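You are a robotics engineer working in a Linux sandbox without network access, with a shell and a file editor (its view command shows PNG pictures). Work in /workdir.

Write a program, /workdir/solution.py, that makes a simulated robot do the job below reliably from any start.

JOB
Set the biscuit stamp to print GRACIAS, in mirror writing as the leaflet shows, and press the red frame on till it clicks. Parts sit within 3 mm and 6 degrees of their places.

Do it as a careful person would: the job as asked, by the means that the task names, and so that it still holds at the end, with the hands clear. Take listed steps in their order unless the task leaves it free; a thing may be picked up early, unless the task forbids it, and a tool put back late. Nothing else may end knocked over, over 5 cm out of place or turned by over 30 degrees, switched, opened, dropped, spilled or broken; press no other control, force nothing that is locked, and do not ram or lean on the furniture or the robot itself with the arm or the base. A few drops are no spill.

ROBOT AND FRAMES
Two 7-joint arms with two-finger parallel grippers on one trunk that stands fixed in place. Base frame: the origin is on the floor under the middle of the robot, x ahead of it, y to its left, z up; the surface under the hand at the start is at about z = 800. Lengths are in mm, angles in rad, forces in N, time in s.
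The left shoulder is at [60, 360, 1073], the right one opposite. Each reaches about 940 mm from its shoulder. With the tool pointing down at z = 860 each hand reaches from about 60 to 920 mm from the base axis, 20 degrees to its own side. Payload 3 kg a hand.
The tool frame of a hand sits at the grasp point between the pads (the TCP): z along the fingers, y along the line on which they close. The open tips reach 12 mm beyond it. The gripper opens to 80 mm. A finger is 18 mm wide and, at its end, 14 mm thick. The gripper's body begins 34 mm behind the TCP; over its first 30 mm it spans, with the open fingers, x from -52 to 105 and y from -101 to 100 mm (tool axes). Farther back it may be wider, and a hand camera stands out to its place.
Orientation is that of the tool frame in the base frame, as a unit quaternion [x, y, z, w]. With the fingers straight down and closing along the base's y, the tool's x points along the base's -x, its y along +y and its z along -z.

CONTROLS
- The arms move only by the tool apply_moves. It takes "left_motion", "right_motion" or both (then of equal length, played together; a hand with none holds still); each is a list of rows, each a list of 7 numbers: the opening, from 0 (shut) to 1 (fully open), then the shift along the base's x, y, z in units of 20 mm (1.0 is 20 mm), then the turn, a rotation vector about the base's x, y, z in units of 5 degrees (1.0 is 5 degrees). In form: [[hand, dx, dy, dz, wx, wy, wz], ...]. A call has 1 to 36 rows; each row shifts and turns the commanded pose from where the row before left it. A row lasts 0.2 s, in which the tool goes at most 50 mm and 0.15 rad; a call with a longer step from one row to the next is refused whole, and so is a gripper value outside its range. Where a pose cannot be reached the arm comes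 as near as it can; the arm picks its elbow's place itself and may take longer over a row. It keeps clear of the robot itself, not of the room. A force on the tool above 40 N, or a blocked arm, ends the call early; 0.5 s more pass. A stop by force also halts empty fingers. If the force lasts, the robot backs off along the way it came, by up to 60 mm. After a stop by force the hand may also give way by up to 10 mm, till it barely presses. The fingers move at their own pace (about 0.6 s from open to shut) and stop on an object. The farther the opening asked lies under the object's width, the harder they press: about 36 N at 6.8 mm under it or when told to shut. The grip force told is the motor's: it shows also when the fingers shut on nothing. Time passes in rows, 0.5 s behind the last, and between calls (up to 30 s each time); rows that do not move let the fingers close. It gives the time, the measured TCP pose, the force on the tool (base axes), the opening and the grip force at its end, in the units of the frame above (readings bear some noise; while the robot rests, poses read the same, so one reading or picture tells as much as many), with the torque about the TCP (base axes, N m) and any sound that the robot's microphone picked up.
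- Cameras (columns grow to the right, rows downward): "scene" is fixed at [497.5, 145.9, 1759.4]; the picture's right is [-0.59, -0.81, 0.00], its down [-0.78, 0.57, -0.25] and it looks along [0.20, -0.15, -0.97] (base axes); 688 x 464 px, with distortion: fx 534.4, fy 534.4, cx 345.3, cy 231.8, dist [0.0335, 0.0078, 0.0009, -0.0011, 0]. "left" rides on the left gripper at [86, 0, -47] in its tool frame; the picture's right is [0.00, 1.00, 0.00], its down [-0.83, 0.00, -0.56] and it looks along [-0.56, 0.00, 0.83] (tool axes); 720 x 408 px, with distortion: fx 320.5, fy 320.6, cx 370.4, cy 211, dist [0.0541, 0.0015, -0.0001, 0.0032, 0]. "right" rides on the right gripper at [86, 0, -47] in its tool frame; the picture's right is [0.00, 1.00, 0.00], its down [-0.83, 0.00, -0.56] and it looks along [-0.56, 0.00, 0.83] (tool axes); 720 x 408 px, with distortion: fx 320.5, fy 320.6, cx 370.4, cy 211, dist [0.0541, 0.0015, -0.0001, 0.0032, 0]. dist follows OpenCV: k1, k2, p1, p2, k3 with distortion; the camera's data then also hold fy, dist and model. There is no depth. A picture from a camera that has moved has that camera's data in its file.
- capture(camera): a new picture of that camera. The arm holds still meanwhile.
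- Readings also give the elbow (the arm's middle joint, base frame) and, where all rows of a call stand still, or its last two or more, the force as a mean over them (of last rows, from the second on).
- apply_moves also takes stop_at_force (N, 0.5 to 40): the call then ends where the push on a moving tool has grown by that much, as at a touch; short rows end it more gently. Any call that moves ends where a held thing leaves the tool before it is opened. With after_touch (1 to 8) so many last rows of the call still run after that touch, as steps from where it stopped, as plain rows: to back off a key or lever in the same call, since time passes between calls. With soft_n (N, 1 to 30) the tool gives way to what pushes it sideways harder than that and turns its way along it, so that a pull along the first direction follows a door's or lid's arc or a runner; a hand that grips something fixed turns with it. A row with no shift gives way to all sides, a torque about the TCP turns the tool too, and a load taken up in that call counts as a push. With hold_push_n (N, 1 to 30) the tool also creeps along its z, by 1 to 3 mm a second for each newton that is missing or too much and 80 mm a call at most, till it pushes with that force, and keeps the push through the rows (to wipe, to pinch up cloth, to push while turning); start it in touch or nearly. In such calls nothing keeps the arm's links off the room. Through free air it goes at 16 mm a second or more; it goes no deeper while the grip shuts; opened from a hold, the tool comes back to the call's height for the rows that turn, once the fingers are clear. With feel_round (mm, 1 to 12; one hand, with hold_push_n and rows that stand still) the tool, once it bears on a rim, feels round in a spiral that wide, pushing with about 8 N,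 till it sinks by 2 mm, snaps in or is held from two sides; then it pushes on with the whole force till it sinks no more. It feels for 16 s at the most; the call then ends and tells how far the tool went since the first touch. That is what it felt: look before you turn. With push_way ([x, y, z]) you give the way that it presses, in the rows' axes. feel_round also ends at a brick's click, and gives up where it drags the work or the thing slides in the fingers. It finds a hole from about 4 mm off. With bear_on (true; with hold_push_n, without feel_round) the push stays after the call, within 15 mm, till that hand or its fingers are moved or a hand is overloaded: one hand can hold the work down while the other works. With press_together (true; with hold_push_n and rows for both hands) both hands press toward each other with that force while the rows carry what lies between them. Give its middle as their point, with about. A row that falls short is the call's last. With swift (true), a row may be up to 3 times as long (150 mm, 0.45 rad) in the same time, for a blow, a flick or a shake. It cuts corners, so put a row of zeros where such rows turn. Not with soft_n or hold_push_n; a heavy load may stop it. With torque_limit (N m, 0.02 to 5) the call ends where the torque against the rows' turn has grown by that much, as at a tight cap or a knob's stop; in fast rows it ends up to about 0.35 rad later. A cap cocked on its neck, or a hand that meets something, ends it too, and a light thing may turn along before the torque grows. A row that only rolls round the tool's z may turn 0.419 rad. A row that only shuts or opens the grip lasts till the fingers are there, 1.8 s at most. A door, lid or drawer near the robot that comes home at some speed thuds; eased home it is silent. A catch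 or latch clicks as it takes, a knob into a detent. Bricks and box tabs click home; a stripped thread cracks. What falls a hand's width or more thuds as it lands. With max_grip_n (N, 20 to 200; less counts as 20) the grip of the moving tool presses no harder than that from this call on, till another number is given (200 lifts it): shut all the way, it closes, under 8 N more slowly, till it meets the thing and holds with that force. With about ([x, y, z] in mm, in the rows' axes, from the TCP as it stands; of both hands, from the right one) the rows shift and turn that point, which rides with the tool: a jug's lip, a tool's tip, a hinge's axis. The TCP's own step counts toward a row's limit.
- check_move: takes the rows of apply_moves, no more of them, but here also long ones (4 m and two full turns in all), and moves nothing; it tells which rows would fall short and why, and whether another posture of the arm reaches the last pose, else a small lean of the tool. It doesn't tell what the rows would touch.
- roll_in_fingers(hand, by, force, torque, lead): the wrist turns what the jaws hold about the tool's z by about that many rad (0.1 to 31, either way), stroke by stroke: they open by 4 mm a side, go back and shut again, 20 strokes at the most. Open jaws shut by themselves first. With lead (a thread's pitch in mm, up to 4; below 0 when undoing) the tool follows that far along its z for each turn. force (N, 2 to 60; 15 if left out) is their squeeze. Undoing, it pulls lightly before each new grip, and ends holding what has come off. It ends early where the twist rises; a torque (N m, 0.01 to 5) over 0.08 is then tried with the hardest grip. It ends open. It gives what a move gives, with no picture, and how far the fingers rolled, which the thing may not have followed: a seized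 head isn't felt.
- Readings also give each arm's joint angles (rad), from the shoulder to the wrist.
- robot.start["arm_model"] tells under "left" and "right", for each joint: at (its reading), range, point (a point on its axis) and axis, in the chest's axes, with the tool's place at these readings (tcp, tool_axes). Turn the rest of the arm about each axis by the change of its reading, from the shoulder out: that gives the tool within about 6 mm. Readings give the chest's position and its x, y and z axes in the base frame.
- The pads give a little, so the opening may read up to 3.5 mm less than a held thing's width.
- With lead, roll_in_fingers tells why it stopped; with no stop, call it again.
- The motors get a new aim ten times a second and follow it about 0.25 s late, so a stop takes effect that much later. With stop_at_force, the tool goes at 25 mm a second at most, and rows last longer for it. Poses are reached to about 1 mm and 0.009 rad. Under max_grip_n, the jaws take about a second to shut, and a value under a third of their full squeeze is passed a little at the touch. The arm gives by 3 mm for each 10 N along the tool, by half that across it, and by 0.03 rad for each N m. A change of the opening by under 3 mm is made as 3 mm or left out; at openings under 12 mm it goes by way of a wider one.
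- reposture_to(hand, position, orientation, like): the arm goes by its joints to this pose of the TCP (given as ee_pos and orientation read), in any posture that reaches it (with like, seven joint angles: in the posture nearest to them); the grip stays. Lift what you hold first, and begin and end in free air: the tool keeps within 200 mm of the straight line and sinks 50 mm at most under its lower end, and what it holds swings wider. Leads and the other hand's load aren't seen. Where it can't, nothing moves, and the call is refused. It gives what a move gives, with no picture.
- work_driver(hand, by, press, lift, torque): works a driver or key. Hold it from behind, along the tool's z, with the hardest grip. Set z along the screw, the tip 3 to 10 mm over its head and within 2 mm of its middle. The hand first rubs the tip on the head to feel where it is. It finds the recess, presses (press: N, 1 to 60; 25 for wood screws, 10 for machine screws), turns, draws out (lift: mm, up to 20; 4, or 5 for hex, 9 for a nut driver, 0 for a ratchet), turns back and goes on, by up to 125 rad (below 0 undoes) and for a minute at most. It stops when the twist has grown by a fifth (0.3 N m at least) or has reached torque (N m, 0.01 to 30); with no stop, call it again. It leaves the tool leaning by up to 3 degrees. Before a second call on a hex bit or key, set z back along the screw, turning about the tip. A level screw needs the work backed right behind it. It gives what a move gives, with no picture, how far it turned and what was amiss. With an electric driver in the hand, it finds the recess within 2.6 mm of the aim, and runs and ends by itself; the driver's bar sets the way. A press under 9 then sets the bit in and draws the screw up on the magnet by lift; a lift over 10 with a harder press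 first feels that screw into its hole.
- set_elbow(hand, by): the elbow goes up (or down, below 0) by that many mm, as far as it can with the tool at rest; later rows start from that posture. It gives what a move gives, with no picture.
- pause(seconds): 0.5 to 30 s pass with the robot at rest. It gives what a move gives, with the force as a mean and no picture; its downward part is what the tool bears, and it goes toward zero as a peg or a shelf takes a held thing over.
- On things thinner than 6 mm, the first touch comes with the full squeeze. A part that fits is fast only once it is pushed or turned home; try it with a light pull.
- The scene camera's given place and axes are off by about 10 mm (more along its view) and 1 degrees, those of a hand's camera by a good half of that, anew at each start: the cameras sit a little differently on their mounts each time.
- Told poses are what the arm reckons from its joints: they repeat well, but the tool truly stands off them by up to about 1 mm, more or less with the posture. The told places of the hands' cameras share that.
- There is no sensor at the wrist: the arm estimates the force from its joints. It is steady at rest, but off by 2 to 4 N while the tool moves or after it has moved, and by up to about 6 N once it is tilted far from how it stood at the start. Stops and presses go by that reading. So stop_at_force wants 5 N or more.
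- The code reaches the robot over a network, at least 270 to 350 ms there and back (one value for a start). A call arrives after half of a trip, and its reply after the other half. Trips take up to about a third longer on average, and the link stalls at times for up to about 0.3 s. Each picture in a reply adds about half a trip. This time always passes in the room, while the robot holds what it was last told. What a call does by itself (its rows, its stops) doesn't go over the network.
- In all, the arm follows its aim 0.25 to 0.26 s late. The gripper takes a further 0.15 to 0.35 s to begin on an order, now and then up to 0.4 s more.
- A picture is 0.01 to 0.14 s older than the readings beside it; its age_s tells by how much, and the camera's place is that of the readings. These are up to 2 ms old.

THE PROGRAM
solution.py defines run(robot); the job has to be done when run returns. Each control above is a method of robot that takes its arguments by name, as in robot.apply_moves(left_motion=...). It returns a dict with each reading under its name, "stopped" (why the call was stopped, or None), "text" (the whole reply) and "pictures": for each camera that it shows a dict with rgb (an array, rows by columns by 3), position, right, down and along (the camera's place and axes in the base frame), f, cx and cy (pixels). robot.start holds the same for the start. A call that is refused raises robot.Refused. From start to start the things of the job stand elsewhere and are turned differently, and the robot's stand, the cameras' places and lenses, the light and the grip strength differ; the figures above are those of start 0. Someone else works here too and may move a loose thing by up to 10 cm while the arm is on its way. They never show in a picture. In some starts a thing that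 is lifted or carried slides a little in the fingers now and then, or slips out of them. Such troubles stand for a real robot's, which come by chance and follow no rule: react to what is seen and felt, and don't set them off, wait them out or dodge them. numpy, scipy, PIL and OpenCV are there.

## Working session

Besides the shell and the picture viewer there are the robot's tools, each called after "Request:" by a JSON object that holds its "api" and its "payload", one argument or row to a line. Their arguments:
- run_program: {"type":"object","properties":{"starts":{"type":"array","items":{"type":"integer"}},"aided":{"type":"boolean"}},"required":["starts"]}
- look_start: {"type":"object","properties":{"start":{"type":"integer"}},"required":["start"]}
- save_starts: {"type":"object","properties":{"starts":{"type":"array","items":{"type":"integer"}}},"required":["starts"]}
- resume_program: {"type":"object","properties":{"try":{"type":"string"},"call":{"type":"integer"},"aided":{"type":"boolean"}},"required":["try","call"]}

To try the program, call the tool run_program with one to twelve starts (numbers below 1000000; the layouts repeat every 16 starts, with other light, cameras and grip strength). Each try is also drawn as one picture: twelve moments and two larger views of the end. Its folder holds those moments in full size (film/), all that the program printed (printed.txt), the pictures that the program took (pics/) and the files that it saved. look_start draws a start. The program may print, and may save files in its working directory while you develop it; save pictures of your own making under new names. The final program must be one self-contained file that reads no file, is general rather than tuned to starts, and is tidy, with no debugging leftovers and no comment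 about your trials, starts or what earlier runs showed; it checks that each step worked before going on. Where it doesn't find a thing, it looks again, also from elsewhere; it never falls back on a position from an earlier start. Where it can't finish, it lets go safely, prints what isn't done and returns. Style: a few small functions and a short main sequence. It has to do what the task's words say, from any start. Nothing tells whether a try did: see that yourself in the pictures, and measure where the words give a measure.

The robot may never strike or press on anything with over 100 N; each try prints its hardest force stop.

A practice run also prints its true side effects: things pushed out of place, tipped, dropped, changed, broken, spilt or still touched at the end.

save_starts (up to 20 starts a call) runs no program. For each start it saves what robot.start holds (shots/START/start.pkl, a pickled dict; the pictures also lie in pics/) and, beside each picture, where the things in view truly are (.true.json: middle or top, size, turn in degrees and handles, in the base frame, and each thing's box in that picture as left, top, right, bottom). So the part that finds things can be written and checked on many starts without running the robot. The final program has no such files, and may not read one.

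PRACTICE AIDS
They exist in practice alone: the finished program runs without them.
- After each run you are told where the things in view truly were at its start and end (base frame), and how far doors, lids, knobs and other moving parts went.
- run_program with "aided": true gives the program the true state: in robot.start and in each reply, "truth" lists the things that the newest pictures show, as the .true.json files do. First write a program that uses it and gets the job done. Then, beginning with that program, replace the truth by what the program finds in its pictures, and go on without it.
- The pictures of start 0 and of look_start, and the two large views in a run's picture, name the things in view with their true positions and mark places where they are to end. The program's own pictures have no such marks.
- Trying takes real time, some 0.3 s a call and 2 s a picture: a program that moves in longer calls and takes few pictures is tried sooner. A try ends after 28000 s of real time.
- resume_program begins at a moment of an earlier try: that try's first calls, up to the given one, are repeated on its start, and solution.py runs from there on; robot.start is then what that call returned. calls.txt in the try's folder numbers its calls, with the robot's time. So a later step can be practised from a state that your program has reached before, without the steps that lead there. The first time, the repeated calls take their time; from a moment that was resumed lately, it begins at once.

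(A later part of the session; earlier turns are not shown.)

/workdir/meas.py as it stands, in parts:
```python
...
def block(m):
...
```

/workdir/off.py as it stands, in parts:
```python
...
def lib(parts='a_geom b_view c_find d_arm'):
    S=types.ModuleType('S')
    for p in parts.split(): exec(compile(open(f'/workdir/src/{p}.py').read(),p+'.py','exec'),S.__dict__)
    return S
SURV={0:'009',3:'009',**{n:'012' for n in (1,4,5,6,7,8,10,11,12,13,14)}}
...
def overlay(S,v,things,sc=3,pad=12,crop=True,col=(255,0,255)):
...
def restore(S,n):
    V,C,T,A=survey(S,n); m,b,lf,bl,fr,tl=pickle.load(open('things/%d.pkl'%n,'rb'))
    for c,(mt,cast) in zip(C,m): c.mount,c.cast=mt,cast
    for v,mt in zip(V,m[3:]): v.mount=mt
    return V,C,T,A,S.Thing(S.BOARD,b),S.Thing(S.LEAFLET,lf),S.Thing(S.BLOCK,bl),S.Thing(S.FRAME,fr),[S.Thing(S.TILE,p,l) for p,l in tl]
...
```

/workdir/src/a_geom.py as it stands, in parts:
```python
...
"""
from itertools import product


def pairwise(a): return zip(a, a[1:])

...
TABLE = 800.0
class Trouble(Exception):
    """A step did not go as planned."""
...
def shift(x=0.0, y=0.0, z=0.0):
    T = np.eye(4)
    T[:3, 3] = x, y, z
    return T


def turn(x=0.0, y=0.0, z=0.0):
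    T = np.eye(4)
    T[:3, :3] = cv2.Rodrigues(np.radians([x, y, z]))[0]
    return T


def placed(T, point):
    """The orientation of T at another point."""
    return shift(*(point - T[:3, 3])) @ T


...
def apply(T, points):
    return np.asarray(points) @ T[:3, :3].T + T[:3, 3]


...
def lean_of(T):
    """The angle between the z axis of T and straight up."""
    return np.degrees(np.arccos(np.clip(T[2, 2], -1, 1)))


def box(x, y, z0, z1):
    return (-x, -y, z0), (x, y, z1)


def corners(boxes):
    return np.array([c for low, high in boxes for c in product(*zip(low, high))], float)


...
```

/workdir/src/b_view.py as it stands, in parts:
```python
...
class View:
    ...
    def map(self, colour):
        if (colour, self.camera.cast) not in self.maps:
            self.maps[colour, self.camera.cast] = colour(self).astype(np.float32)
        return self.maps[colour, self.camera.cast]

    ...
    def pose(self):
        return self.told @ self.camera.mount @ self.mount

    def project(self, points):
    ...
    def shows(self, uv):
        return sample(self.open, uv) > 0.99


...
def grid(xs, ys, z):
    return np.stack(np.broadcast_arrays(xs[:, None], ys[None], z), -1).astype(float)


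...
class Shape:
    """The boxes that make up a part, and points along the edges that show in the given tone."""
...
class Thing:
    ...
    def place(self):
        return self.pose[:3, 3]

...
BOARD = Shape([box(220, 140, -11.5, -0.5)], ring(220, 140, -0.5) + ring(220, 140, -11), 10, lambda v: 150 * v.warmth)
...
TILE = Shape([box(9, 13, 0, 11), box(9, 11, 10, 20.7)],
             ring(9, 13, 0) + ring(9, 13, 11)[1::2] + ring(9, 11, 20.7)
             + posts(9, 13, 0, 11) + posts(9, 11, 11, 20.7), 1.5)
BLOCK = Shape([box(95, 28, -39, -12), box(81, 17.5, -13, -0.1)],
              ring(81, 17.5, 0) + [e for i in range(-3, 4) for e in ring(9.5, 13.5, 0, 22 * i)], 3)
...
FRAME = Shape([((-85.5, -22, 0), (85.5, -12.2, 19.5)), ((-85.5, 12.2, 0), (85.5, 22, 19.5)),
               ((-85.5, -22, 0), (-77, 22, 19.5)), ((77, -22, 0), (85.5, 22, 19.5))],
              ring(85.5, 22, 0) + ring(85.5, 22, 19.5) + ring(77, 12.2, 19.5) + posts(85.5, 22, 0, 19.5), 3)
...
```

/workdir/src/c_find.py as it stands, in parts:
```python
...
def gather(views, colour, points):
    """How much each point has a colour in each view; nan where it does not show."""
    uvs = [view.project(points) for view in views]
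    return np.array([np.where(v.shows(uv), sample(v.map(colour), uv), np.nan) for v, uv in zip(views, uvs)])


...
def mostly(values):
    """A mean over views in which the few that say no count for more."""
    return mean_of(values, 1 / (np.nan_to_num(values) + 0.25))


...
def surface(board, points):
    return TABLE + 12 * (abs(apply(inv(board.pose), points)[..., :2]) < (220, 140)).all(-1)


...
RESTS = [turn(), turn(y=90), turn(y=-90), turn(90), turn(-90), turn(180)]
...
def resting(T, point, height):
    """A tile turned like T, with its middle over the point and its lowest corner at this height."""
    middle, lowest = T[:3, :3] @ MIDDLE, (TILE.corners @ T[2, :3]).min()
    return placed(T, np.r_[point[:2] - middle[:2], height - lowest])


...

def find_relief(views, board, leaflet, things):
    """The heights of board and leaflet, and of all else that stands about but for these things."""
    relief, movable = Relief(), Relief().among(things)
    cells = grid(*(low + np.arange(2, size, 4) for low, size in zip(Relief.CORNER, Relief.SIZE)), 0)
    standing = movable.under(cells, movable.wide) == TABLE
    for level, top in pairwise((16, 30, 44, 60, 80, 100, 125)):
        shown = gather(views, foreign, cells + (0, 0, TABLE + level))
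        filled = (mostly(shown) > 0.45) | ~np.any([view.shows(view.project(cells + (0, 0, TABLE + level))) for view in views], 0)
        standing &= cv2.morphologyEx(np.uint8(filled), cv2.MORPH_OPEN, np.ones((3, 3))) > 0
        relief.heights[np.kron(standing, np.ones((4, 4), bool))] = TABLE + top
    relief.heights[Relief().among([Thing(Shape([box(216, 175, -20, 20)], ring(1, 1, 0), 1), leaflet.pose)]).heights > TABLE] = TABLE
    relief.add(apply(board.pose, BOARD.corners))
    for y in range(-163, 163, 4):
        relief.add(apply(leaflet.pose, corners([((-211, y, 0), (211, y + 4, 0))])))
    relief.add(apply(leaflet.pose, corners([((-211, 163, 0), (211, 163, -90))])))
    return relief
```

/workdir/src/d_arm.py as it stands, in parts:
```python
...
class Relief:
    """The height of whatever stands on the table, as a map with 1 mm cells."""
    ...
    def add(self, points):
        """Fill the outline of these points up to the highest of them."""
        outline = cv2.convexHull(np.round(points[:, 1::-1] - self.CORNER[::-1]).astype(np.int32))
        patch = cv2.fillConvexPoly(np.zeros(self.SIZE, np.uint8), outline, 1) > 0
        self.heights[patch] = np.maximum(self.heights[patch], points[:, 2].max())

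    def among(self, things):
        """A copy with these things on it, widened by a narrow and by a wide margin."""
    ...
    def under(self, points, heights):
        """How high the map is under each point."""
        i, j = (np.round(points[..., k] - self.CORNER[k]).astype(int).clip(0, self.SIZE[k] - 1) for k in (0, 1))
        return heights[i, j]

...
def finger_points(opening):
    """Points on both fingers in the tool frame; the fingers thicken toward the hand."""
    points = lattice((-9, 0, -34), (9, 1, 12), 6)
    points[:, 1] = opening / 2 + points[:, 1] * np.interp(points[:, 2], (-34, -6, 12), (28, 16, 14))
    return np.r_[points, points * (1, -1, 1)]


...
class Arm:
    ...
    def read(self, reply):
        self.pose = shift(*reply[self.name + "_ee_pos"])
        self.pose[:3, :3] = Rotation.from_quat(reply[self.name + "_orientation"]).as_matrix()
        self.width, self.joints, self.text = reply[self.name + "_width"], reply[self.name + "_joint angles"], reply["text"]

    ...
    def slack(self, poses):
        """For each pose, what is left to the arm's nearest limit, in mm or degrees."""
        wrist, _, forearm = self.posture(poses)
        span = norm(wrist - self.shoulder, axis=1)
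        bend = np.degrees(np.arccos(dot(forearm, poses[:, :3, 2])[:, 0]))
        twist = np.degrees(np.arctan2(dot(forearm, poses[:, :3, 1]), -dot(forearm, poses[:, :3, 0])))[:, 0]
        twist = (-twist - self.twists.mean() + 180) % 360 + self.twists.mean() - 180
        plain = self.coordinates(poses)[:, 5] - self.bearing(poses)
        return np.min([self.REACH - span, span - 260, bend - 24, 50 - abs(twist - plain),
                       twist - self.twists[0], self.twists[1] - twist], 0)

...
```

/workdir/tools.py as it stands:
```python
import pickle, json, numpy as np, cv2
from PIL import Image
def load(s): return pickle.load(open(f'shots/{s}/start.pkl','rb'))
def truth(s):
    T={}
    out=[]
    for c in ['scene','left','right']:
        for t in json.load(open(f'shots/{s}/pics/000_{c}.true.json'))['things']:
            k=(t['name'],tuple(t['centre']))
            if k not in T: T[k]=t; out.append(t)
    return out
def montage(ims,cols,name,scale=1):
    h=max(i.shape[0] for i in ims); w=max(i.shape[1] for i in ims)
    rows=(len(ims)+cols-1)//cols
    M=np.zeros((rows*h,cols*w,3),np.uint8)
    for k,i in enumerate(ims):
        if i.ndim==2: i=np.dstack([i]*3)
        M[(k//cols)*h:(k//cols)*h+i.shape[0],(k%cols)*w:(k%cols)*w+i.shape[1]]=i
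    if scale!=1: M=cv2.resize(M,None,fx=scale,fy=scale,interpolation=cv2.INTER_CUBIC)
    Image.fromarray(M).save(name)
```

View /workdir/v/a.png

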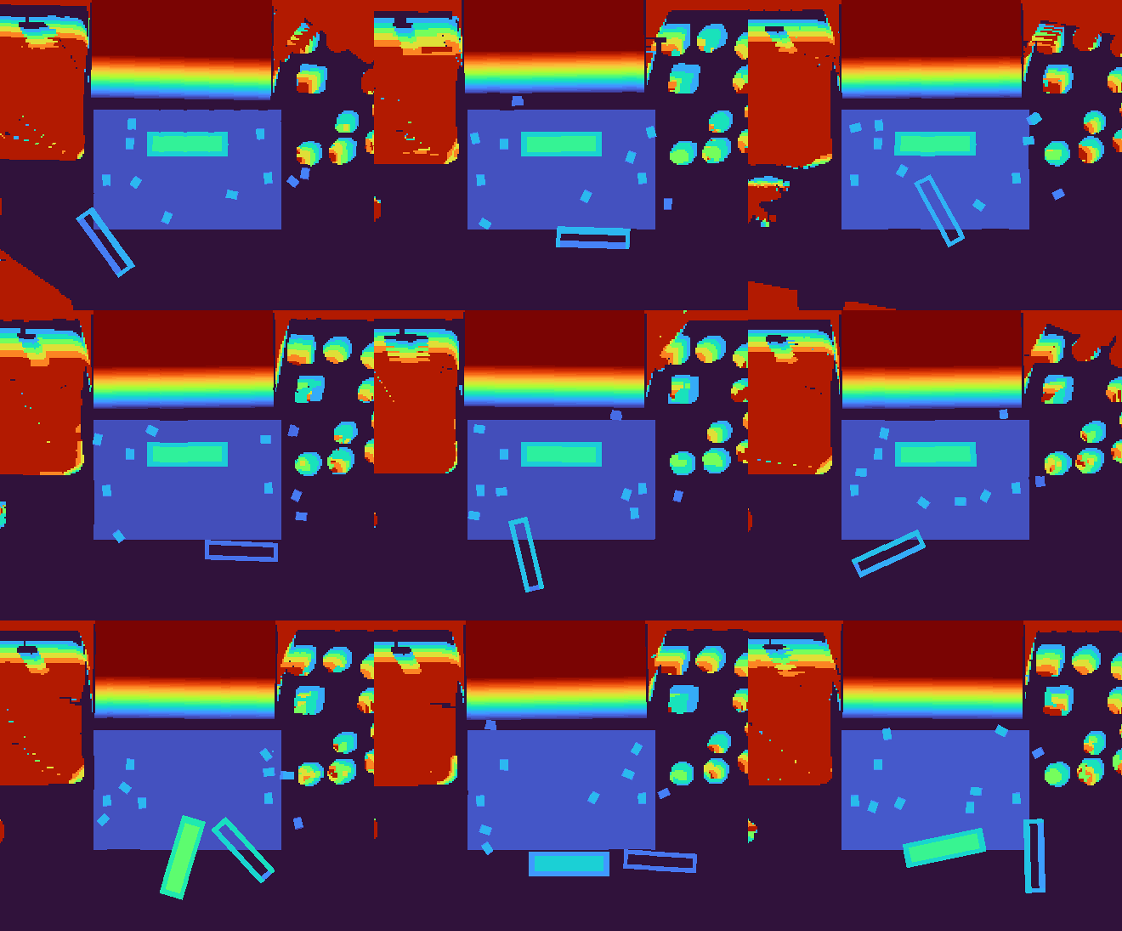

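```bash
cd /workdir && python3 - <<'E'
s=open('src/a_geom.py').read()
s=s.replace("from itertools import product\n\n\ndef pairwise(a): return zip(a, a[1:])","from itertools import product")
open('src/a_geom.py','w').write(s)
s=open('src/c_find.py').read()
i=s.index('def find_relief')
s=s[:i]+'''def bare_relief(board, leaflet, relief):
    """The relief with board and leaflet on it."""
    relief.heights[Relief().among([leaflet]).wide > TABLE] = TABLE
    relief.add(apply(board.pose, BOARD.corners))
    for y in range(-163, 163, 4):
        relief.add(apply(leaflet.pose, corners([((-211, y, 0), (211, y + 4, 0))])))
    relief.add(apply(leaflet.pose, corners([((-211, 163, 0), (211, 163, -90))])))
    return relief


def find_relief(views, board, leaflet, things):
    """All that stands about but for these things: what is small counts as low, what is wide or unseen as tall."""
    relief, movable = Relief(), Relief().among(things)
    cells = grid(*(low + np.arange(2, size, 4) for low, size in zip(Relief.CORNER, Relief.SIZE)), TABLE)
    filled = movable.under(cells, movable.wide) == TABLE
    for level, width, height in ((16, 3, 44), (45, 13, 120)):
        points = cells + (0, 0, level)
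        unseen = ~np.any([view.shows(view.project(points)) for view in views], 0)
        filled &= (mostly(gather(views, foreign, points)) > 0.45) | unseen
        filled = cv2.morphologyEx(np.uint8(filled), cv2.MORPH_OPEN, np.ones((width, width))) > 0
        relief.heights[np.kron(filled, np.ones((4, 4), bool))] = TABLE + height
    return bare_relief(board, leaflet, relief)
'''
open('src/c_find.py','w').write(s)
s=open('src/d_arm.py').read()
s=s.replace("twist - self.twists[0], self.twists[1] - twist], 0)","twist - self.twists[0], self.twists[1] - twist, 260 + self.side * poses[:, 1, 3]], 0)")
open('src/d_arm.py','w').write(s)
E
cat > src/e_plan.py <<'E'


# ---------------------------------------------------------------- planning

def grasps(axis, width, low, high, steepness=(-2, 2)):
    """Tool poses, with the part's width, that close along one of its axes and keep the tips from passing a box."""
    middle, half, found = np.add(high, low) / 2, np.subtract(high, low) / 2, []
    for angle, y in product(range(0, 360, 10), np.eye(3)[axis] * [[1], [-1]]):
        z = apply(turn(*angle * y), np.eye(3)[axis - 1])
        T = shift(*middle + np.clip(2 * z, -1, 1) * (half - 12 * abs(z) - 9 * abs(np.cross(y, z))))
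        T[:3, :3] = np.c_[np.cross(y, z), y, z]
        if steepness[0] < -z[2] < steepness[1]:
            found.append((T, width))
    return found


GRASPS = {
    TILE: grasps(1, 22, (-5, 0, 14), (5, 0, 20), (0.4, 2)) + grasps(1, 26, (-5, 0, -5), (5, 0, 18), (-2, 0.4))
    + grasps(0, 18, (0, -7, 6), (0, 7, 17)) + grasps(2, 23.5, (-5, -7, 11.7), (5, 7, 11.7)),
    FRAME: grasps(1, 44, (-12, 0, 5), (12, 0, 19), (0.8, 2)),
    BLOCK: grasps(1, 56, (-12, 0, -30), (12, 0, -12), (0.8, 2)),
}
PLAY = 12


def merits(arms, poses, choices, relief):
    """For each arm, pose of a part and grasp: how good the hand's pose is, or minus infinity."""
    tools = np.array(poses)[:, None] @ np.array([T for T, _ in choices])
    widths = np.broadcast_to([width for _, width in choices], tools.shape[:2])
    lean = np.degrees(np.arccos(np.clip(-tools[..., 2, 2], -1, 1)))
    merit = np.full((len(arms), *lean.shape), -np.inf)
    for (arm, mine), width in product(zip(arms, merit), set(widths[0])):
        chosen = (lean < 47) & (widths == width)
        if chosen.any():
            slack, room = arm.slack(tools[chosen]), arm.room(tools[chosen], relief, width + PLAY)
            good = np.minimum(slack, 25) / 20 + np.minimum(room, 6) / 8 - (lean[chosen] / 25) ** 2 - 2
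            mine[chosen] = np.where((slack > 0) & (room > 0), good, -np.inf)
    return merit


def free_spots(board, relief, count):
    """Level places far from all else, near the middle of the arms' reach."""
    points = apply(board.pose, grid(np.arange(-200, 201, 20), np.arange(-260, 101, 20), 0)).reshape(-1, 3)
    points[:, 2] = surface(board, points)
    around = points[:, None] + grid(*[np.arange(-120, 121, 6)] * 2, 0).reshape(-1, 3)
    rise, away = relief.under(around, relief.narrow) - around[..., 2], norm(around - points[:, None], axis=2)
    space = np.where(abs(rise) > 4, np.where(rise > 15, away, 2 * away), 120).min(1)
    merit, spots = np.minimum(space, 70) - norm(points[:, :2] - (600, 0), axis=1) / 8, []
    for _ in range(count):
        spots.append(points[merit.argmax()])
        merit[norm(points - spots[-1], axis=1) < 60] = -np.inf
    return spots


def plan(arms, thing, goals, board, relief, holding=None):
    """The next move that brings a thing nearer to a goal: arm, grasp, where to take it, and whether that is a goal.

    Where no grasp suits both ends, the thing is set down on the way; a tile may be let go leaning, to tip over.
    """
    choices = GRASPS[thing.shape]
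    here = merits(arms, [thing.pose], choices, relief)[:, 0] if holding is None else holding
    rests, leans = (RESTS[:5], LEANS) if thing.shape is TILE else (RESTS[:1], LEANS[:1])
    stages = [(turn(z=yaw) @ rest, spot) for spot in free_spots(board, relief, 3)
              for rest in rests for yaw in range(0, 360, 30)]
    worth, lifting = np.zeros(len(goals)), None
    for depth in range(4):
        there = merits(arms, goals, choices, relief) + worth[:, None]
        total = there + here[:, None]
        if np.isfinite(total).any():
            arm, goal, grasp = np.unravel_index(total.argmax(), total.shape)
            return arms[arm], choices[grasp], goals[goal], depth == 0
        if lifting is None:
            lifting = merits(arms, [resting(T, spot, spot[2]) for T, spot in stages], choices, relief)
        values = (lifting + there.max(1, keepdims=True)).max((0, 2))
        best = [i for i in np.argsort(-values)[:48] if np.isfinite(values[i])]
        if not best:
            break
        goals = [resting(stages[i][0] @ lean, stages[i][1], stages[i][1][2]) for i in best for lean in leans]
        worth = np.array([values[i] - lean_of(lean) / 40 for i in best for lean in leans])
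    raise Trouble("no hand can take it where it has to go")


LEANS = [turn(), turn(20), turn(-20), turn(y=20), turn(y=-20)]


def slot(block, index):
    """Where a letter of the word belongs: the first one on the right, as a stamp prints mirrored."""
    return block.pose @ shift(22 * (3 - index), 0, -9.7)
E
cat > t5.py <<'E'
from off import *
from multiprocessing import Pool
import sys
S=lib('a_geom b_view c_find d_arm e_plan'); cv2.setNumThreads(0)
def one(n):
    V,C,T,A,b,lf,bl,fr,tiles=restore(S,n); t0=time.time(); arms=list(A.values())
    R=S.find_relief(V,b,lf,[bl,fr]+tiles); out=[]
    if bl.pose[:3,1]@b.pose[:3,1]<0: bl.pose=bl.pose@S.turn(z=180)
    for i,l in enumerate(S.WORD+'f'):
        if l=='f': th=fr; goals=[bl.pose@S.shift(z=-12)@S.turn(z=a) for a in(0,180)]
        else:
            c=[t for t in tiles if t.letter==l and not hasattr(t,'done')] or [t for t in tiles if t.letter is None]
            th=c[0]; th.letter=l; th.done=1; goals=[S.slot(bl,i)@S.turn(z=a) for a in((0,180) if l in 'IS' else (0,))]
        s=l+':'
        for k in range(4):
            rel=R.among([t for t in [bl,fr]+tiles if t is not th])
            try: arm,(G,w),goal,fin=S.plan(arms,th,goals,b,rel)
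            except S.Trouble: s+='FAIL'; th.pose=goals[0]; break
            s+='%s%d(%.0f>%.0f)'%(arm.name[0],w,180-S.lean_of(th.pose@G),180-S.lean_of(goal@G))
            if not fin:
                k=np.abs(goal[2,:3]).argmax(); up=goal[:3,k]*np.sign(goal[2,k]); ax=np.cross(up,(0,0,1))
                mid=S.apply(goal,S.MIDDLE); goal=S.resting(S.turn(*np.degrees(ax*1.02))@goal,mid,S.surface(b,mid))
            th.pose=goal
            if fin: break
        out.append(s)
    return '%d %.0fs '%(n,time.time()-t0)+' '.join(out)
for r in Pool(2).map(one,[int(a) for a in sys.argv[1:]] or list(SURV),1): print(r)
E
export OMP_NUM_THREADS=1 OPENBLAS_NUM_THREADS=1; python3 t5.py
```

```text
0 4s G:r22(9>10) R:l22(30>30) A:r22(20>20) C:l18(11>10)r22(10>10) I:r22(9>10) A:r18(2>0)l22(10>10) S:l22(1>0) f:FAIL
3 4s G:r22(11>10) R:FAIL A:FAIL C:r22(1>0) I:r22(1>0) A:r22(22>20) S:r22(2>0) f:FAIL
1 4s G:l22(10>10) R:r22(1>0) A:r22(10>10) C:r22(0>0) I:l22(10>10) A:r18(1>0)r22(10>10) S:FAIL f:l44(6>0)
4 5s G:r22(2>0) R:l18(1>0)r22(10>10) A:FAIL C:l22(1>0) I:FAIL A:l22(1>0) S:r22(0>0) f:r44(10>10)
5 7s G:r22(1>0) R:l18(11>10)r22(10>10) A:r22(10>10) C:r22(1>0) I:r23(1>0)r22(40>30)r22(10>10) A:FAIL S:r22(28>30) f:FAIL
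6 4s G:r22(1>0) R:r22(0>0) A:FAIL C:r22(10>10) I:l22(10>10) A:l22(9>10) S:FAIL f:FAIL
7 5s G:l22(8>10) R:r22(1>0) A:r22(1>0) C:FAIL I:l22(9>10) A:FAIL S:l22(0>0) f:FAIL
8 8s G:r22(11>10) R:r22(0>0) A:FAIL C:r22(10>10)r22(10>10) I:FAIL A:r26(12>10)l22(40>30)r22(10>10) S:r22(11>10) f:r44(15>10)
10 4s G:r22(28>25) R:FAIL A:FAIL C:FAIL I:FAIL A:FAIL S:FAIL f:FAIL
11 5s G:FAIL R:l22(1>0) A:l22(10>10) C:FAIL I:l22(11>10) A:l22(22>20) S:r22(11>10) f:FAIL
12 5s G:l18(1>0)r22(0>0) R:l18(1>0)r22(10>10) A:FAIL C:r22(1>0) I:l22(10>10) A:r22(11>10) S:l22(9>10) f:l44(6>10)
13 6s G:l22(10>10) R:r22(0>0)l22(10>10) A:l22(19>20) C:r22(1>0)l22(30>30) I:FAIL A:FAIL S:r22(1>0)r22(30>30) f:FAIL
14 4s G:r22(32>30) R:FAIL A:l22(1>0) C:l22(0>0) I:r18(1>0)l22(0>0) A:r22(1>0) S:r22(10>10) f:r44(15>10)
```

```bash
cd /workdir && cat > t6.py <<'E'
from off import *
from multiprocessing import Pool
import sys
S=lib('a_geom b_view c_find d_arm e_plan'); cv2.setNumThreads(0)
def diag(arms,P,shape,rel):
    best=[]
    for arm in arms:
        for G,w in S.GRASPS[shape]:
            T=(P@G)[None]
            if T[0,2,2]<-.68:
                sl=arm.slack(T)[0]; f=rel.room(T,S.finger_points(w+12),rel.narrow)[0]-1.5; h=rel.room(T,S.HAND,rel.wide)[0]-3; r=arm.room(T,rel,w+12)[0]
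                best.append((min(sl,r),'%s%d t%.0f sl%.0f f%.0f h%.0f r%.0f'%(arm.name[0],w,180-S.lean_of(T[0]),sl,f,h,r)))
    best.sort(reverse=True); return best[0][0],best[0][1]
def one(n):
    V,C,T,A,b,lf,bl,fr,tiles=restore(S,n); t0=time.time(); arms=list(A.values())
    R=S.find_relief(V,b,lf,[bl,fr]+tiles); out=[]
    if bl.pose[:3,1]@b.pose[:3,1]<0: bl.pose=bl.pose@S.turn(z=180)
    for th in tiles+[fr]:
        if th.letter in('U','P','E'): continue
        v,s=diag(arms,th.pose,th.shape,R.among([t for t in [bl,fr]+tiles if t is not th]))
        if v<=0:
            L=S.inv(b.pose)@th.pose
            out.append('%s base%s brd%s yaw%.0f lean%.0f %s'%(th.letter if th is not fr else 'frame',th.place[:2].round(),L[:2,3].round(),np.degrees(np.arctan2(L[1,0],L[0,0])),S.lean_of(L),s))
    rel=R.among([bl]+tiles)
    for i in range(7):
        v,s=diag(arms,S.slot(bl,i),S.TILE,rel)
        if v<=0: out.append('slot%d %s'%(i,s))
    v,s=diag(arms,bl.pose@S.shift(z=-12),S.FRAME,rel)
    if v<=0: out.append('press '+s)
    return '%d '%n+'\n   '.join(out)
for r in Pool(2).map(one,[int(a) for a in sys.argv[1:]] or list(SURV),1): print(r)
E
export OMP_NUM_THREADS=1 OPENBLAS_NUM_THREADS=1; python3 t6.py
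```

```text
0 A base[ 702. -297.] brd[277.  -9.] yaw-6 lean1 r18 t19 sl45 f-11 h-10 r-11
   frame base[534. 168.] brd[-190. -169.] yaw126 lean17 r44 t20 sl18 f-3 h19 r-3
3 A base[733. 133.] brd[-203.   73.] yaw-167 lean1 r22 t40 sl-4 f13 h-2 r-2
   None base[811.  33.] brd[-102.  152.] yaw65 lean89 l26 t1 sl-30 f2 h-5 r-5
   frame base[ 502. -146.] brd[  75. -158.] yaw178 lean18 l44 t21 sl17 f-3 h18 r-3
1 S base[477. 308.] brd[238. 113.] yaw-86 lean2 l22 t11 sl11 f-1 h5 r-1
4 A base[757. 169.] brd[-188.   99.] yaw103 lean1 l18 t30 sl5 f3 h-17 r-17
   I base[ 781. -246.] brd[227. 120.] yaw118 lean34 r18 t17 sl1 f8 h-14 r-14
5 A base[ 648. -366.] brd[247. -13.] yaw-55 lean1 r18 t1 sl8 f-3 h5 r-3
   frame base[ 478. -179.] brd[  59. -182.] yaw4 lean0 r44 t10 sl3 f-9 h33 r-9
6 A base[ 496. -141.] brd[-211.   95.] yaw-12 lean0 r22 t40 sl24 f13 h-2 r-2
   None base[472. 310.] brd[240. 117.] yaw-9 lean88 l26 t22 sl-1 f1 h-0 r-0
   frame base[758. 198.] brd[ 127. -168.] yaw178 lean0 l44 t10 sl29 f-9 h29 r-9
7 C base[ 570. -124.] brd[-193.  120.] yaw82 lean1 l18 t11 sl16 f4 h-14 r-14
   None base[548. 197.] brd[128. 142.] yaw13 lean90 r26 t11 sl33 f-10 h-7 r-10
   frame base[865. -13.] brd[ -82. -175.] yaw103 lean6 r44 t25 sl-13 f10 h23 r-51
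8 A base[677.  55.] brd[-175.   17.] yaw88 lean0 r18 t40 sl-3 f-5 h-4 r-5
   None base[ 804. -281.] brd[162. 144.] yaw-173 lean90 r18 t40 sl-5 f-32 h-20 r-32
10 slot1 r22 t25 sl34 f-1 h35 r-1
   slot2 r22 t25 sl33 f-3 h33 r-3
   slot3 r22 t25 sl31 f-5 h19 r-5
   slot4 r22 t25 sl30 f-7 h6 r-7
   slot5 r22 t25 sl29 f-9 h14 r-9
   slot6 r22 t25 sl27 f-11 h12 r-11
   press r44 t5 sl8 f-7 h27 r-7
11 C base[450. -87.] brd[-158.  139.] yaw87 lean0 r18 t10 sl10 f5 h-48 r-48
   None base[589. 315.] brd[244.   1.] yaw44 lean90 l23 t9 sl-6 f-17 h-6 r-17
12 A base[ 460. -138.] brd[-208.  128.] yaw28 lean0 r22 t20 sl10 f12 h-46 r-46
13 None base[ 497. -147.] brd[-167.  143.] yaw65 lean89 r26 t1 sl-1 f-11 h-74 r-74
14 R base[891.  94.] brd[-114.  132.] yaw10 lean1 l18 t31 sl1 f4 h-0 r-0
```

```bash
cd /workdir && cat > t4.py <<'E'
from off import *
S=lib(); ims=[]
for n in (12,4):
    V,C,T,A,b,lf,bl,fr,tiles=restore(S,n)
    print([(t['name'],S.apply(S.inv(b.pose),t['centre']).round(),t.get('size')) for t in T if 'scale' in t['name']])
    P=S.apply(b.pose,[(-242,60,50)])
    vs=[v for v in V[1:] if v.shows(v.project(P))[0]]
    vs.sort(key=lambda v:np.linalg.norm(v.project(P)[0]-v.centre))
    sh=S.Shape([S.box(1,1,0,1)],[((-242,y,-12),(-242,y,104)) for y in (15,100,180)]+[((-242,15,z),(-242,300,z)) for z in(-12,104)]+[((-242,15,z),(-400,15,z)) for z in(-12,104)],4)
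    ims+=[overlay(S,v,[S.Thing(sh,b.pose)],1,crop=False) for v in vs[:2]]
montage(ims,2,'v/a.png',0.9)
E
rm -f v/a.png; python3 t4.py
```

```text
[('weighing scale', array([-421.,  176.,   45.]), [355.0, 330.0, 116.0])]
[('weighing scale', array([-419.,  181.,   46.]), [355.0, 330.0, 116.0])]
```

View /workdir/v/a.png

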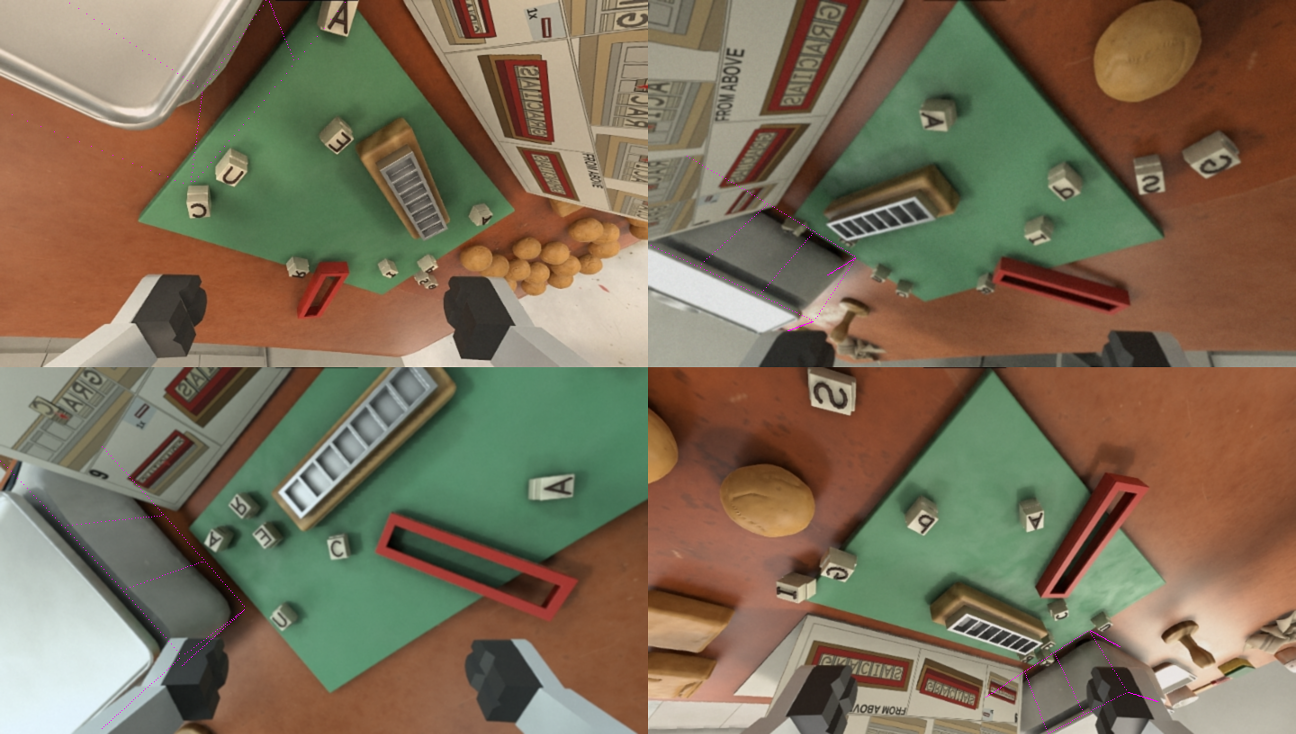

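```bash
cd /workdir && cat > src/e_plan.py <<'E'


# ---------------------------------------------------------------- planning

Grasp = namedtuple("Grasp", "pose width opening cost neat")


def grasps(axis, width, low, high, lifts, steepness=(-2, 2), neat=True):
    """Grasps that close along one axis of a part and keep the finger tips from passing a box."""
    middle, half, found = np.add(high, low) / 2, np.subtract(high, low) / 2, []
    for angle, y, lift in product(range(0, 360, 10), np.eye(3)[axis] * [[1], [-1]], lifts):
        z = apply(turn(*angle * y), np.eye(3)[axis - 1])
        T = shift(*middle + np.clip(2 * z, -1, 1) * (half - 12 * abs(z) - 9 * abs(np.cross(y, z))) - lift * z)
        T[:3, :3] = np.c_[np.cross(y, z), y, z]
        if steepness[0] < -z[2] < steepness[1]:
            found.append(Grasp(T, width, width + 12, 0.8 * lift / max(*lifts, 1), neat))
    return found


def askew(grasp, roll, yaw):
    """A grasp whose pads meet a tile at an angle; good enough to get it out of a tight place."""
    skew = np.hypot(roll, yaw)
    return Grasp(grasp.pose @ turn(roll, 0, yaw), grasp.width, round(grasp.width + 9 + skew / 5), grasp.cost + (skew / 16) ** 2, False)


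GRASPS = {
    TILE: grasps(1, 22, (-5, 0, 14), (5, 0, 20), (0, 2), (0.4, 2))
    + grasps(1, 26, (-5, 0, -5), (5, 0, 18), (0, 5), (-2, 0.4))
    + grasps(0, 18, (0, -7, 6), (0, 7, 17), (0, 4, 8)) + grasps(2, 23.5, (-5, -7, 11.7), (5, 7, 11.7), (0, 5)),
    FRAME: [g for x in (0, -55, 55) for g in grasps(1, 44, (x - 12, 0, 5), (x + 12, 0, 19), (0, 4, 9), (0.8, 2), x == 0)],
    BLOCK: grasps(1, 56, (-12, 0, -30), (12, 0, -12), (0, 7), (0.8, 2)),
}
ASKEW = [askew(g, roll, yaw) for g in GRASPS[TILE] for roll, yaw in product((-22, -11, 0, 11, 22), (-30, -15, 0, 15, 30))]
LEANS = [turn(), turn(20), turn(-20), turn(y=20), turn(y=-20)]


def merits(arms, poses, choices, relief):
    """For each arm, pose of a part and grasp: how good the hand's pose is, or minus infinity."""
    tools = np.array(poses)[:, None] @ np.array([g.pose for g in choices])
    openings = np.array([g.opening for g in choices])
    lean = np.degrees(np.arccos(np.clip(-tools[..., 2, 2], -1, 1)))
    merit = np.full((len(arms), *lean.shape), -np.inf)
    for (arm, mine), opening in product(zip(arms, merit), set(openings)):
        chosen = (lean < 47) & (openings == opening)
        if chosen.any():
            slack, room = arm.slack(tools[chosen]), arm.room(tools[chosen], relief, opening)
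            good = np.minimum(slack, 25) / 20 + np.minimum(room, 6) / 8 - (lean[chosen] / 25) ** 2 - 2
            mine[chosen] = np.where((slack > 0) & (room > 0), good, -np.inf)
    return merit - [g.cost for g in choices]


def offers(arms, thing, relief):
    """The best grasps at which the thing can be taken where it is, and their merits for each arm."""
    for choices in [GRASPS[thing.shape]] + [ASKEW] * (thing.shape is TILE):
        merit = merits(arms, [thing.pose], choices, relief)[:, 0]
        best = [i for i in np.argsort(-merit.max(0))[:80] if np.isfinite(merit[:, i]).any()]
        if best:
            return [choices[i] for i in best], merit[:, best]
    raise Trouble("no hand can get at it")


def free_spots(board, relief, count):
    """Level places far from all else, near the middle of the arms' reach."""
    points = apply(board.pose, grid(np.arange(-200, 201, 20), np.arange(-260, 101, 20), 0)).reshape(-1, 3)
    points[:, 2] = surface(board, points)
    around = points[:, None] + grid(*[np.arange(-120, 121, 6)] * 2, 0).reshape(-1, 3)
    rise, away = relief.under(around, relief.narrow) - around[..., 2], norm(around - points[:, None], axis=2)
    space = np.where(abs(rise) > 4, np.where(rise > 15, away, 2 * away), 120).min(1)
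    merit, spots = np.minimum(space, 70) - norm(points[:, :2] - (600, 0), axis=1) / 8, []
    for _ in range(count):
        spots.append(points[merit.argmax()])
        merit[norm(points - spots[-1], axis=1) < 60] = -np.inf
    return spots


def level_places(shape, poses, board, relief):
    """Those of the poses at which a long part rests on one level with room round it."""
    low, high = shape.corners.min(0), shape.corners.max(0)
    base = grid(np.linspace(low[0] - 5, high[0] + 5, 24), np.linspace(low[1] - 5, high[1] + 5, 9), low[2])
    poses = [placed(T, np.r_[T[:2, 3], surface(board, T[:3, 3]) - low[2]]) for T in poses]
    return [T for T in poses if (abs(relief.under(apply(T, base), relief.narrow) - T[2, 3] - low[2]) < 3).all()]


def way_stations(arms, shape, goals, board, relief):
    """The goals, then the places from which one move leads there, then those two moves off; each with its worth."""
    worth = np.zeros(len(goals))
    yield goals, worth
    if shape is TILE:
        stops = [resting(turn(z=yaw) @ rest, spot, spot[2])
                 for spot, rest, yaw in product(free_spots(board, relief, 3), RESTS[:5], range(0, 360, 30))]
    else:
        stops = level_places(shape, [board.pose @ shift(x, y) @ turn(z=yaw) for x, y, yaw in product(
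            range(-120, 121, 30), range(-240, 61, 30), range(0, 360, 30))], board, relief)
    choices, leans = [g for g in GRASPS[shape] if g.neat and g.cost < 0.5], LEANS[:5 if shape is TILE else 1]
    lifting = merits(arms, stops, choices, relief)
    for _ in range(3):
        values = (lifting + (merits(arms, goals, choices, relief) + worth[:, None]).max(1, keepdims=True)).max((0, 2))
        best = [i for i in np.argsort(-values)[:40] if np.isfinite(values[i])]
        if not best:
            return
        goals = [leaned(stops[i], lean) for i in best for lean in leans]
        worth = np.array([values[i] - lean_of(lean) / 40 for i in best for lean in leans])
        yield goals, worth


def leaned(T, lean):
    return resting(T @ lean, apply(T, MIDDLE), apply(T, TILE.corners)[:, 2].min()) if lean_of(lean) else T


def plan(arms, thing, choices, merit, goals, board, relief):
    """The next move that brings a thing nearer to a goal: arm, grasp, where to take it, and whether that is a goal.

    Where no grasp suits both ends, the thing is set down on the way; a tile may be let go leaning, to tip over.
    """
    up = abs(thing.pose[2, :3]).argmax()
    for moves, (places, worth) in enumerate(way_stations(arms, thing.shape, goals, board, relief)):
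        total = merits(arms, places, choices, relief) + worth[:, None] + merit[:, None]
        plain = (np.array(places)[:, 2, up] * np.sign(thing.pose[2, up]) > 0.99) & (moves > 0)
        total[:, ~plain[:, None] & ~np.array([g.neat for g in choices])] = -np.inf
        if np.isfinite(total).any():
            arm, place, grasp = np.unravel_index(total.argmax(), total.shape)
            return arms[arm], choices[grasp], places[place], moves == 0
    raise Trouble("no hand can take it where it has to go")


def slot(block, index):
    """Where a letter of the word belongs: the first one on the right, as a stamp prints mirrored."""
    return block.pose @ shift(22 * (3 - index), 0, -9.7)
E
sed -i 's/^from itertools import product/from collections import namedtuple\nfrom itertools import product/' src/a_geom.py
cat > t5.py <<'E'
from off import *
from multiprocessing import Pool
import sys
S=lib('a_geom b_view c_find d_arm e_plan'); cv2.setNumThreads(0)
def one(n):
    V,C,T,A,b,lf,bl,fr,tiles=restore(S,n); t0=time.time(); arms=list(A.values())
    R=S.find_relief(V,b,lf,[bl,fr]+tiles); out=[]
    if bl.pose[:3,1]@b.pose[:3,1]<0: bl.pose=bl.pose@S.turn(z=180)
    if n==10: bl.pose=b.pose@S.shift(-20,-20,39)
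    for i,l in enumerate(S.WORD+'f'):
        if l=='f': th=fr; goals=[bl.pose@S.shift(z=-12)@S.turn(z=a) for a in(0,180)]
        else:
            c=[t for t in tiles if t.letter==l and not hasattr(t,'done')] or [t for t in tiles if t.letter is None]
            th=c[0]; th.letter=l; th.done=1; goals=[S.slot(bl,i)@S.turn(z=a) for a in((0,180) if l in 'IS' else (0,))]
        s=l+':'
        for k in range(5):
            rel=R.among([t for t in [bl,fr]+tiles if t is not th])
            try: arm,g,goal,fin=S.plan(arms,th,*S.offers(arms,th,rel),goals,b,rel)
            except S.Trouble as e: s+='FAIL'+str(e)[12:15]; th.pose=goals[0]; break
            s+='%s%d%s(%.0f>%.0f)'%(arm.name[0],g.width,('' if g.neat else '~')+('c%.1f'%g.cost if g.cost else ''),180-S.lean_of(th.pose@g.pose),180-S.lean_of(goal@g.pose))
            if not fin and l!='f':
                k=np.abs(goal[2,:3]).argmax(); up=goal[:3,k]*np.sign(goal[2,k]); ax=np.cross(up,(0,0,1))
                mid=S.apply(goal,S.MIDDLE); goal=S.resting(S.turn(*np.degrees(ax*1.02))@goal,mid,S.surface(b,mid))
            th.pose=goal
            if fin: break
        out.append(s)
    return '%d %.0fs '%(n,time.time()-t0)+' '.join(out)
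for r in Pool(2).map(one,[int(a) for a in sys.argv[1:]] or list(SURV),1): print(r)
E
export OMP_NUM_THREADS=1 OPENBLAS_NUM_THREADS=1; python3 t5.py
```

```text
0 3s G:r22(9>10) R:l22(30>30) A:r22(20>20) C:l18(11>10)r22(10>10) I:r22(9>10) A:r18(2>0)l22(10>10) S:l22(1>0) f:r44c0.4(20>10)
3 3s G:r22(11>10) R:FAILget A:r22~c4.8(35>34)r22(0>0) C:r22(1>0) I:r22(1>0) A:r22(22>20) S:r22(2>0) f:l44c0.4(18>0)
1 2s G:l22(10>10) R:r22(1>0) A:r22(10>10) C:r22(0>0) I:l22(10>10) A:r18(1>0)r22(10>10) S:l22c0.8(11>10) f:l44(6>0)
4 4s G:r22(2>0) R:l18(1>0)r22(10>10) A:l18~c1.3(32>32)r22(0>0) C:l22(1>0) I:r18~c0.9(11>23)r22(10>10) A:l22(1>0) S:r22(0>0) f:r44c0.4(10>10)
5 4s G:r22(1>0) R:r22c0.8(10>10) A:r22(10>10) C:r22(1>0) I:r23(1>0)r22(40>30)r22(10>10) A:r18c0.4(9>10)r22(10>10) S:r22(28>30) f:r44c0.8(10>10)
6 4s G:r22(1>0) R:r22(0>0) A:r22~c2.2(40>40)r22(10>10) C:r22(10>10) I:l22(10>10) A:l22(9>10) S:l26c0.8(18>20)r22(40>30)r22(10>10) f:l44c0.8(10>10)
7 3s G:l22(8>10) R:r22(1>0) A:r22(1>0) C:l18~c2.2(17>16)l22(10>10) I:l22(9>10) A:FAILget S:l22(0>0) f:r44~(15>20)r44c0.4(0>0)
8 5s G:r22(11>10) R:r22(0>0) A:l18c0.4(30>10)r22(0>0) C:r22(10>10)r22(10>10) I:FAILget A:r26(12>10)l22(40>30)r22(10>10) S:r22(11>10) f:r44(15>10)
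10 3s G:r18c0.8(10>10) R:r22(10>10) A:FAILget C:r18(10>10)l22(10>10) I:r22(10>10) A:r18(5>10)l22(10>10) S:r22(9>10) f:l44(7>10)
11 4s G:FAILtak R:l22(1>0) A:l22(10>10) C:r22~c1.9(24>24)l22(10>10) I:l22(11>10) A:l22(22>20) S:r22(11>10) f:l44c0.4(0>0)
12 3s G:l18c0.8(11>10) R:l18(1>0)r22(10>10) A:l22~c3.6(28>27)r22(10>10) C:r22(1>0) I:l22(10>10) A:r22(11>10) S:l22(9>10) f:l44(6>10)
13 4s G:l22(10>10) R:r22(0>0)l22(10>10) A:l22(19>20) C:r22(1>0)l22(30>30) I:l22c0.8(30>30) A:FAILget S:r22(1>0)r22(30>30) f:l44c0.4(30>30)
14 3s G:r22(32>30) R:l18c0.4(31>10)l22(10>10) A:l22(1>0) C:l22(0>0) I:r18(1>0)l22(0>0) A:r22(1>0) S:r22(10>10) f:r44c0.4(15>10)
```

```bash
cd /workdir && cat > t4.py <<'E'
from off import *
S=lib('a_geom b_view c_find d_arm e_plan'); ims=[]
for n,k in ((3,0),(7,0),(8,0),(13,0),(10,0),(11,0)):
    V,C,T,A,b,lf,bl,fr,tiles=restore(S,n); arms=list(A.values())
    th=[t for t in tiles if S.lean_of(t.pose)>20][k]
    R=S.find_relief(V,b,lf,[bl,fr]+tiles).among([t for t in [bl,fr]+tiles if t is not th])
    L=S.inv(b.pose)@th.pose; c=S.apply(L,S.MIDDLE)
    print(n,'mid',c.round(),'base',S.apply(th.pose,S.MIDDLE).round(),'x',L[:3,0].round(2),'y',L[:3,1].round(2),'z',L[:3,2].round(2),'foot',S.apply(S.inv(b.pose)@lf.pose,(c[0],-163,0))[1].round())
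    pts=S.apply(b.pose,S.grid(np.arange(-110,110,.5)+c[0],np.arange(-80,80,.5)+c[1],0))
    im=cv2.applyColorMap(np.uint8(np.clip((R.under(pts,R.heights)-800)*3,0,255)).T[::-1],cv2.COLORMAP_TURBO)[...,::-1].copy()
    for p in S.apply(L,S.TILE.points): cv2.circle(im,(int((p[0]-c[0]+110)*2),int((80-(p[1]-c[1]))*2)),0,(255,255,255))
    ims.append(im)
    G=np.array([g.pose for g in S.ASKEW]); Tt=th.pose@G; ok=np.where(Tt[:,2,2]<-.68)[0]; rows=[]
    for arm in arms:
        sl=arm.slack(Tt[ok]); h=R.room(Tt[ok],S.HAND,R.wide)-3; f=np.array([R.room(Tt[[i]],S.finger_points(S.ASKEW[i].opening),R.narrow)[0]-1.5 for i in ok])
        m=np.min([sl,h,f],0)
        for j in np.argsort(-m)[:2]:
            g=S.ASKEW[ok[j]]; X=S.inv(b.pose)@Tt[ok[j]]
            print('    ',arm.name[0],g.width,'c%.1f'%g.cost,'sl%.0f h%.0f f%.0f'%(sl[j],h[j],f[j]),'z',X[:3,2].round(1),'y',X[:3,1].round(1),'x',X[:3,0].round(1),X[2,3].round())
montage(ims,3,'v/a.png')
E
rm -f v/a.png; python3 t4.py
```

```text
3 mid [-103.  162.   -3.] base [822.  33. 809.] x [ 0.01  0.02 -1.  ] y [-1.   -0.06 -0.01] z [-0.06  1.    0.02] foot 180.0
     l 26 c1.7 sl-0 h-1 f5 z [-0.   0.2 -1. ] y [-1.   0.2  0. ] x [-0.2 -1.  -0.2] 10.0
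     l 26 c2.2 sl10 h-3 f2 z [ 0.2  0.2 -1. ] y [-1.   0.2 -0.1] x [-0.2 -1.  -0.2] 10.0
     r 26 c1.7 sl-2 h-5 f-3 z [-0.   0.4 -0.9] y [0.9 0.3 0.1] x [-0.3  0.9  0.3] 11.0
     r 26 c0.8 sl-2 h-5 f7 z [-0.   0.4 -0.9] y [1.  0.1 0. ] x [-0.1  0.9  0.4] 11.0
7 mid [129. 153.  -4.] base [538. 198. 808.] x [ 0.01  0.   -1.  ] y [-0.99  0.11 -0.01] z [0.11 0.99 0.  ] foot 171.0
     l 26 c3.6 sl25 h2 f-2 z [-0.3  0.5 -0.8] y [ 0.9  0.3 -0.2] x [-0.2  0.8  0.5] 10.0
     l 26 c2.2 sl13 h12 f-3 z [-0.2  0.2 -1. ] y [-1.  -0.2  0.1] x [ 0.2 -1.  -0.2] 9.0
     r 26 c2.2 sl4 h12 f-3 z [-0.2  0.2 -1. ] y [-1.  -0.2  0.1] x [ 0.2 -1.  -0.2] 9.0
     r 26 c4.8 sl8 h2 f-4 z [-0.2  0.1 -1. ] y [-0.9 -0.4  0.1] x [ 0.4 -0.9 -0.2] 9.0
8 mid [160. 154.   0.] base [ 814. -280.  812.] x [-0.99 -0.13 -0.02] y [-0.02 -0.    1.  ] z [-0.13  0.99  0.  ] foot 169.0
     l 23.5 c2.7 sl-86 h-49 f-14 z [ 0.6  0.4 -0.7] y [-0.4  0.9  0.3] x [-0.7 -0.1 -0.7] 12.0
     l 18 c2.7 sl-87 h-38 f-31 z [ 0.3  0.6 -0.7] y [-0.9  0.1 -0.3] x [ 0.1 -0.8 -0.6] 14.0
     r 18 c4.4 sl4 h3 f-5 z [-0.2  0.3 -0.9] y [-0.8 -0.6 -0. ] x [ 0.6 -0.7 -0.3] 11.0
     r 18 c1.3 sl-10 h-10 f-6 z [ 0.1  0.5 -0.8] y [1.  0.  0.2] x [-0.1  0.9  0.5] 15.0
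13 mid [-166.  153.   -4.] base [ 487. -146.  809.] x [ 0.01  0.01 -1.  ] y [-1.    0.02 -0.  ] z [0.02 1.   0.01] foot 166.0
     l 23.5 c3.6 sl32 h-19 f-17 z [-0.1  0.4 -0.9] y [-0.3 -0.9 -0.3] x [ 0.9 -0.3 -0.2] 10.0
     l 23.5 c3.6 sl42 h-20 f-19 z [ 0.1  0.4 -0.9] y [ 0.3 -0.9 -0.3] x [0.9 0.2 0.2] 10.0
     r 23.5 c3.6 sl22 h-20 f-19 z [ 0.1  0.4 -0.9] y [ 0.3 -0.9 -0.3] x [0.9 0.2 0.2] 10.0
     r 23.5 c3.6 sl10 h-23 f-18 z [-0.   0.4 -0.9] y [ 0.2 -0.9 -0.4] x [1.  0.2 0.1] 8.0
10 mid [235.  34.   3.] base [ 693. -355.  815.] x [0.03 1.   0.02] y [-0.82  0.02  0.57] z [ 0.57 -0.03  0.82] foot 166.0
     l 23.5 c6.2 sl-86 h-32 f-24 z [ 0.5  0.4 -0.8] y [0.5 0.6 0.6] x [-0.7  0.7 -0.1] 11.0
     l 23.5 c2.7 sl-86 h-32 f-37 z [ 0.5  0.5 -0.8] y [-0.8 -0.2 -0.6] x [ 0.4 -0.9 -0.3] 11.0
     r 18 c0.8 sl18 h19 f19 z [ 0.3  0.  -1. ] y [-0. -1. -0.] x [ 1.  -0.   0.3] 24.0
     r 18 c1.3 sl31 h23 f17 z [ 0.1 -0.2 -1. ] y [-0.  -1.   0.2] x [ 1.  -0.   0.1] 24.0
11 mid [252.  -6.   1.] base [596. 322. 813.] x [0.72 0.7  0.02] y [-0.02 -0.01  1.  ] z [ 0.7  -0.72  0.01] foot 168.0
     l 18 c2.2 sl38 h11 f11 z [-0.3  0.6 -0.8] y [ 0.9  0.4 -0. ] x [-0.3  0.7  0.6] 15.0
     l 18 c4.8 sl24 h16 f9 z [ 0.1  0.2 -1. ] y [-1.  -0.2 -0.1] x [ 0.2 -1.  -0.2] 15.0
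     r 18 c1.3 sl-53 h-41 f-37 z [ 0.3 -0.6 -0.8] y [ 0.8  0.6 -0.1] x [-0.5  0.6 -0.6] 15.0
     r 18 c2.2 sl-53 h-44 f-41 z [ 0.3 -0.6 -0.7] y [ 0.6  0.7 -0.3] x [-0.7  0.4 -0.6] 15.0
```

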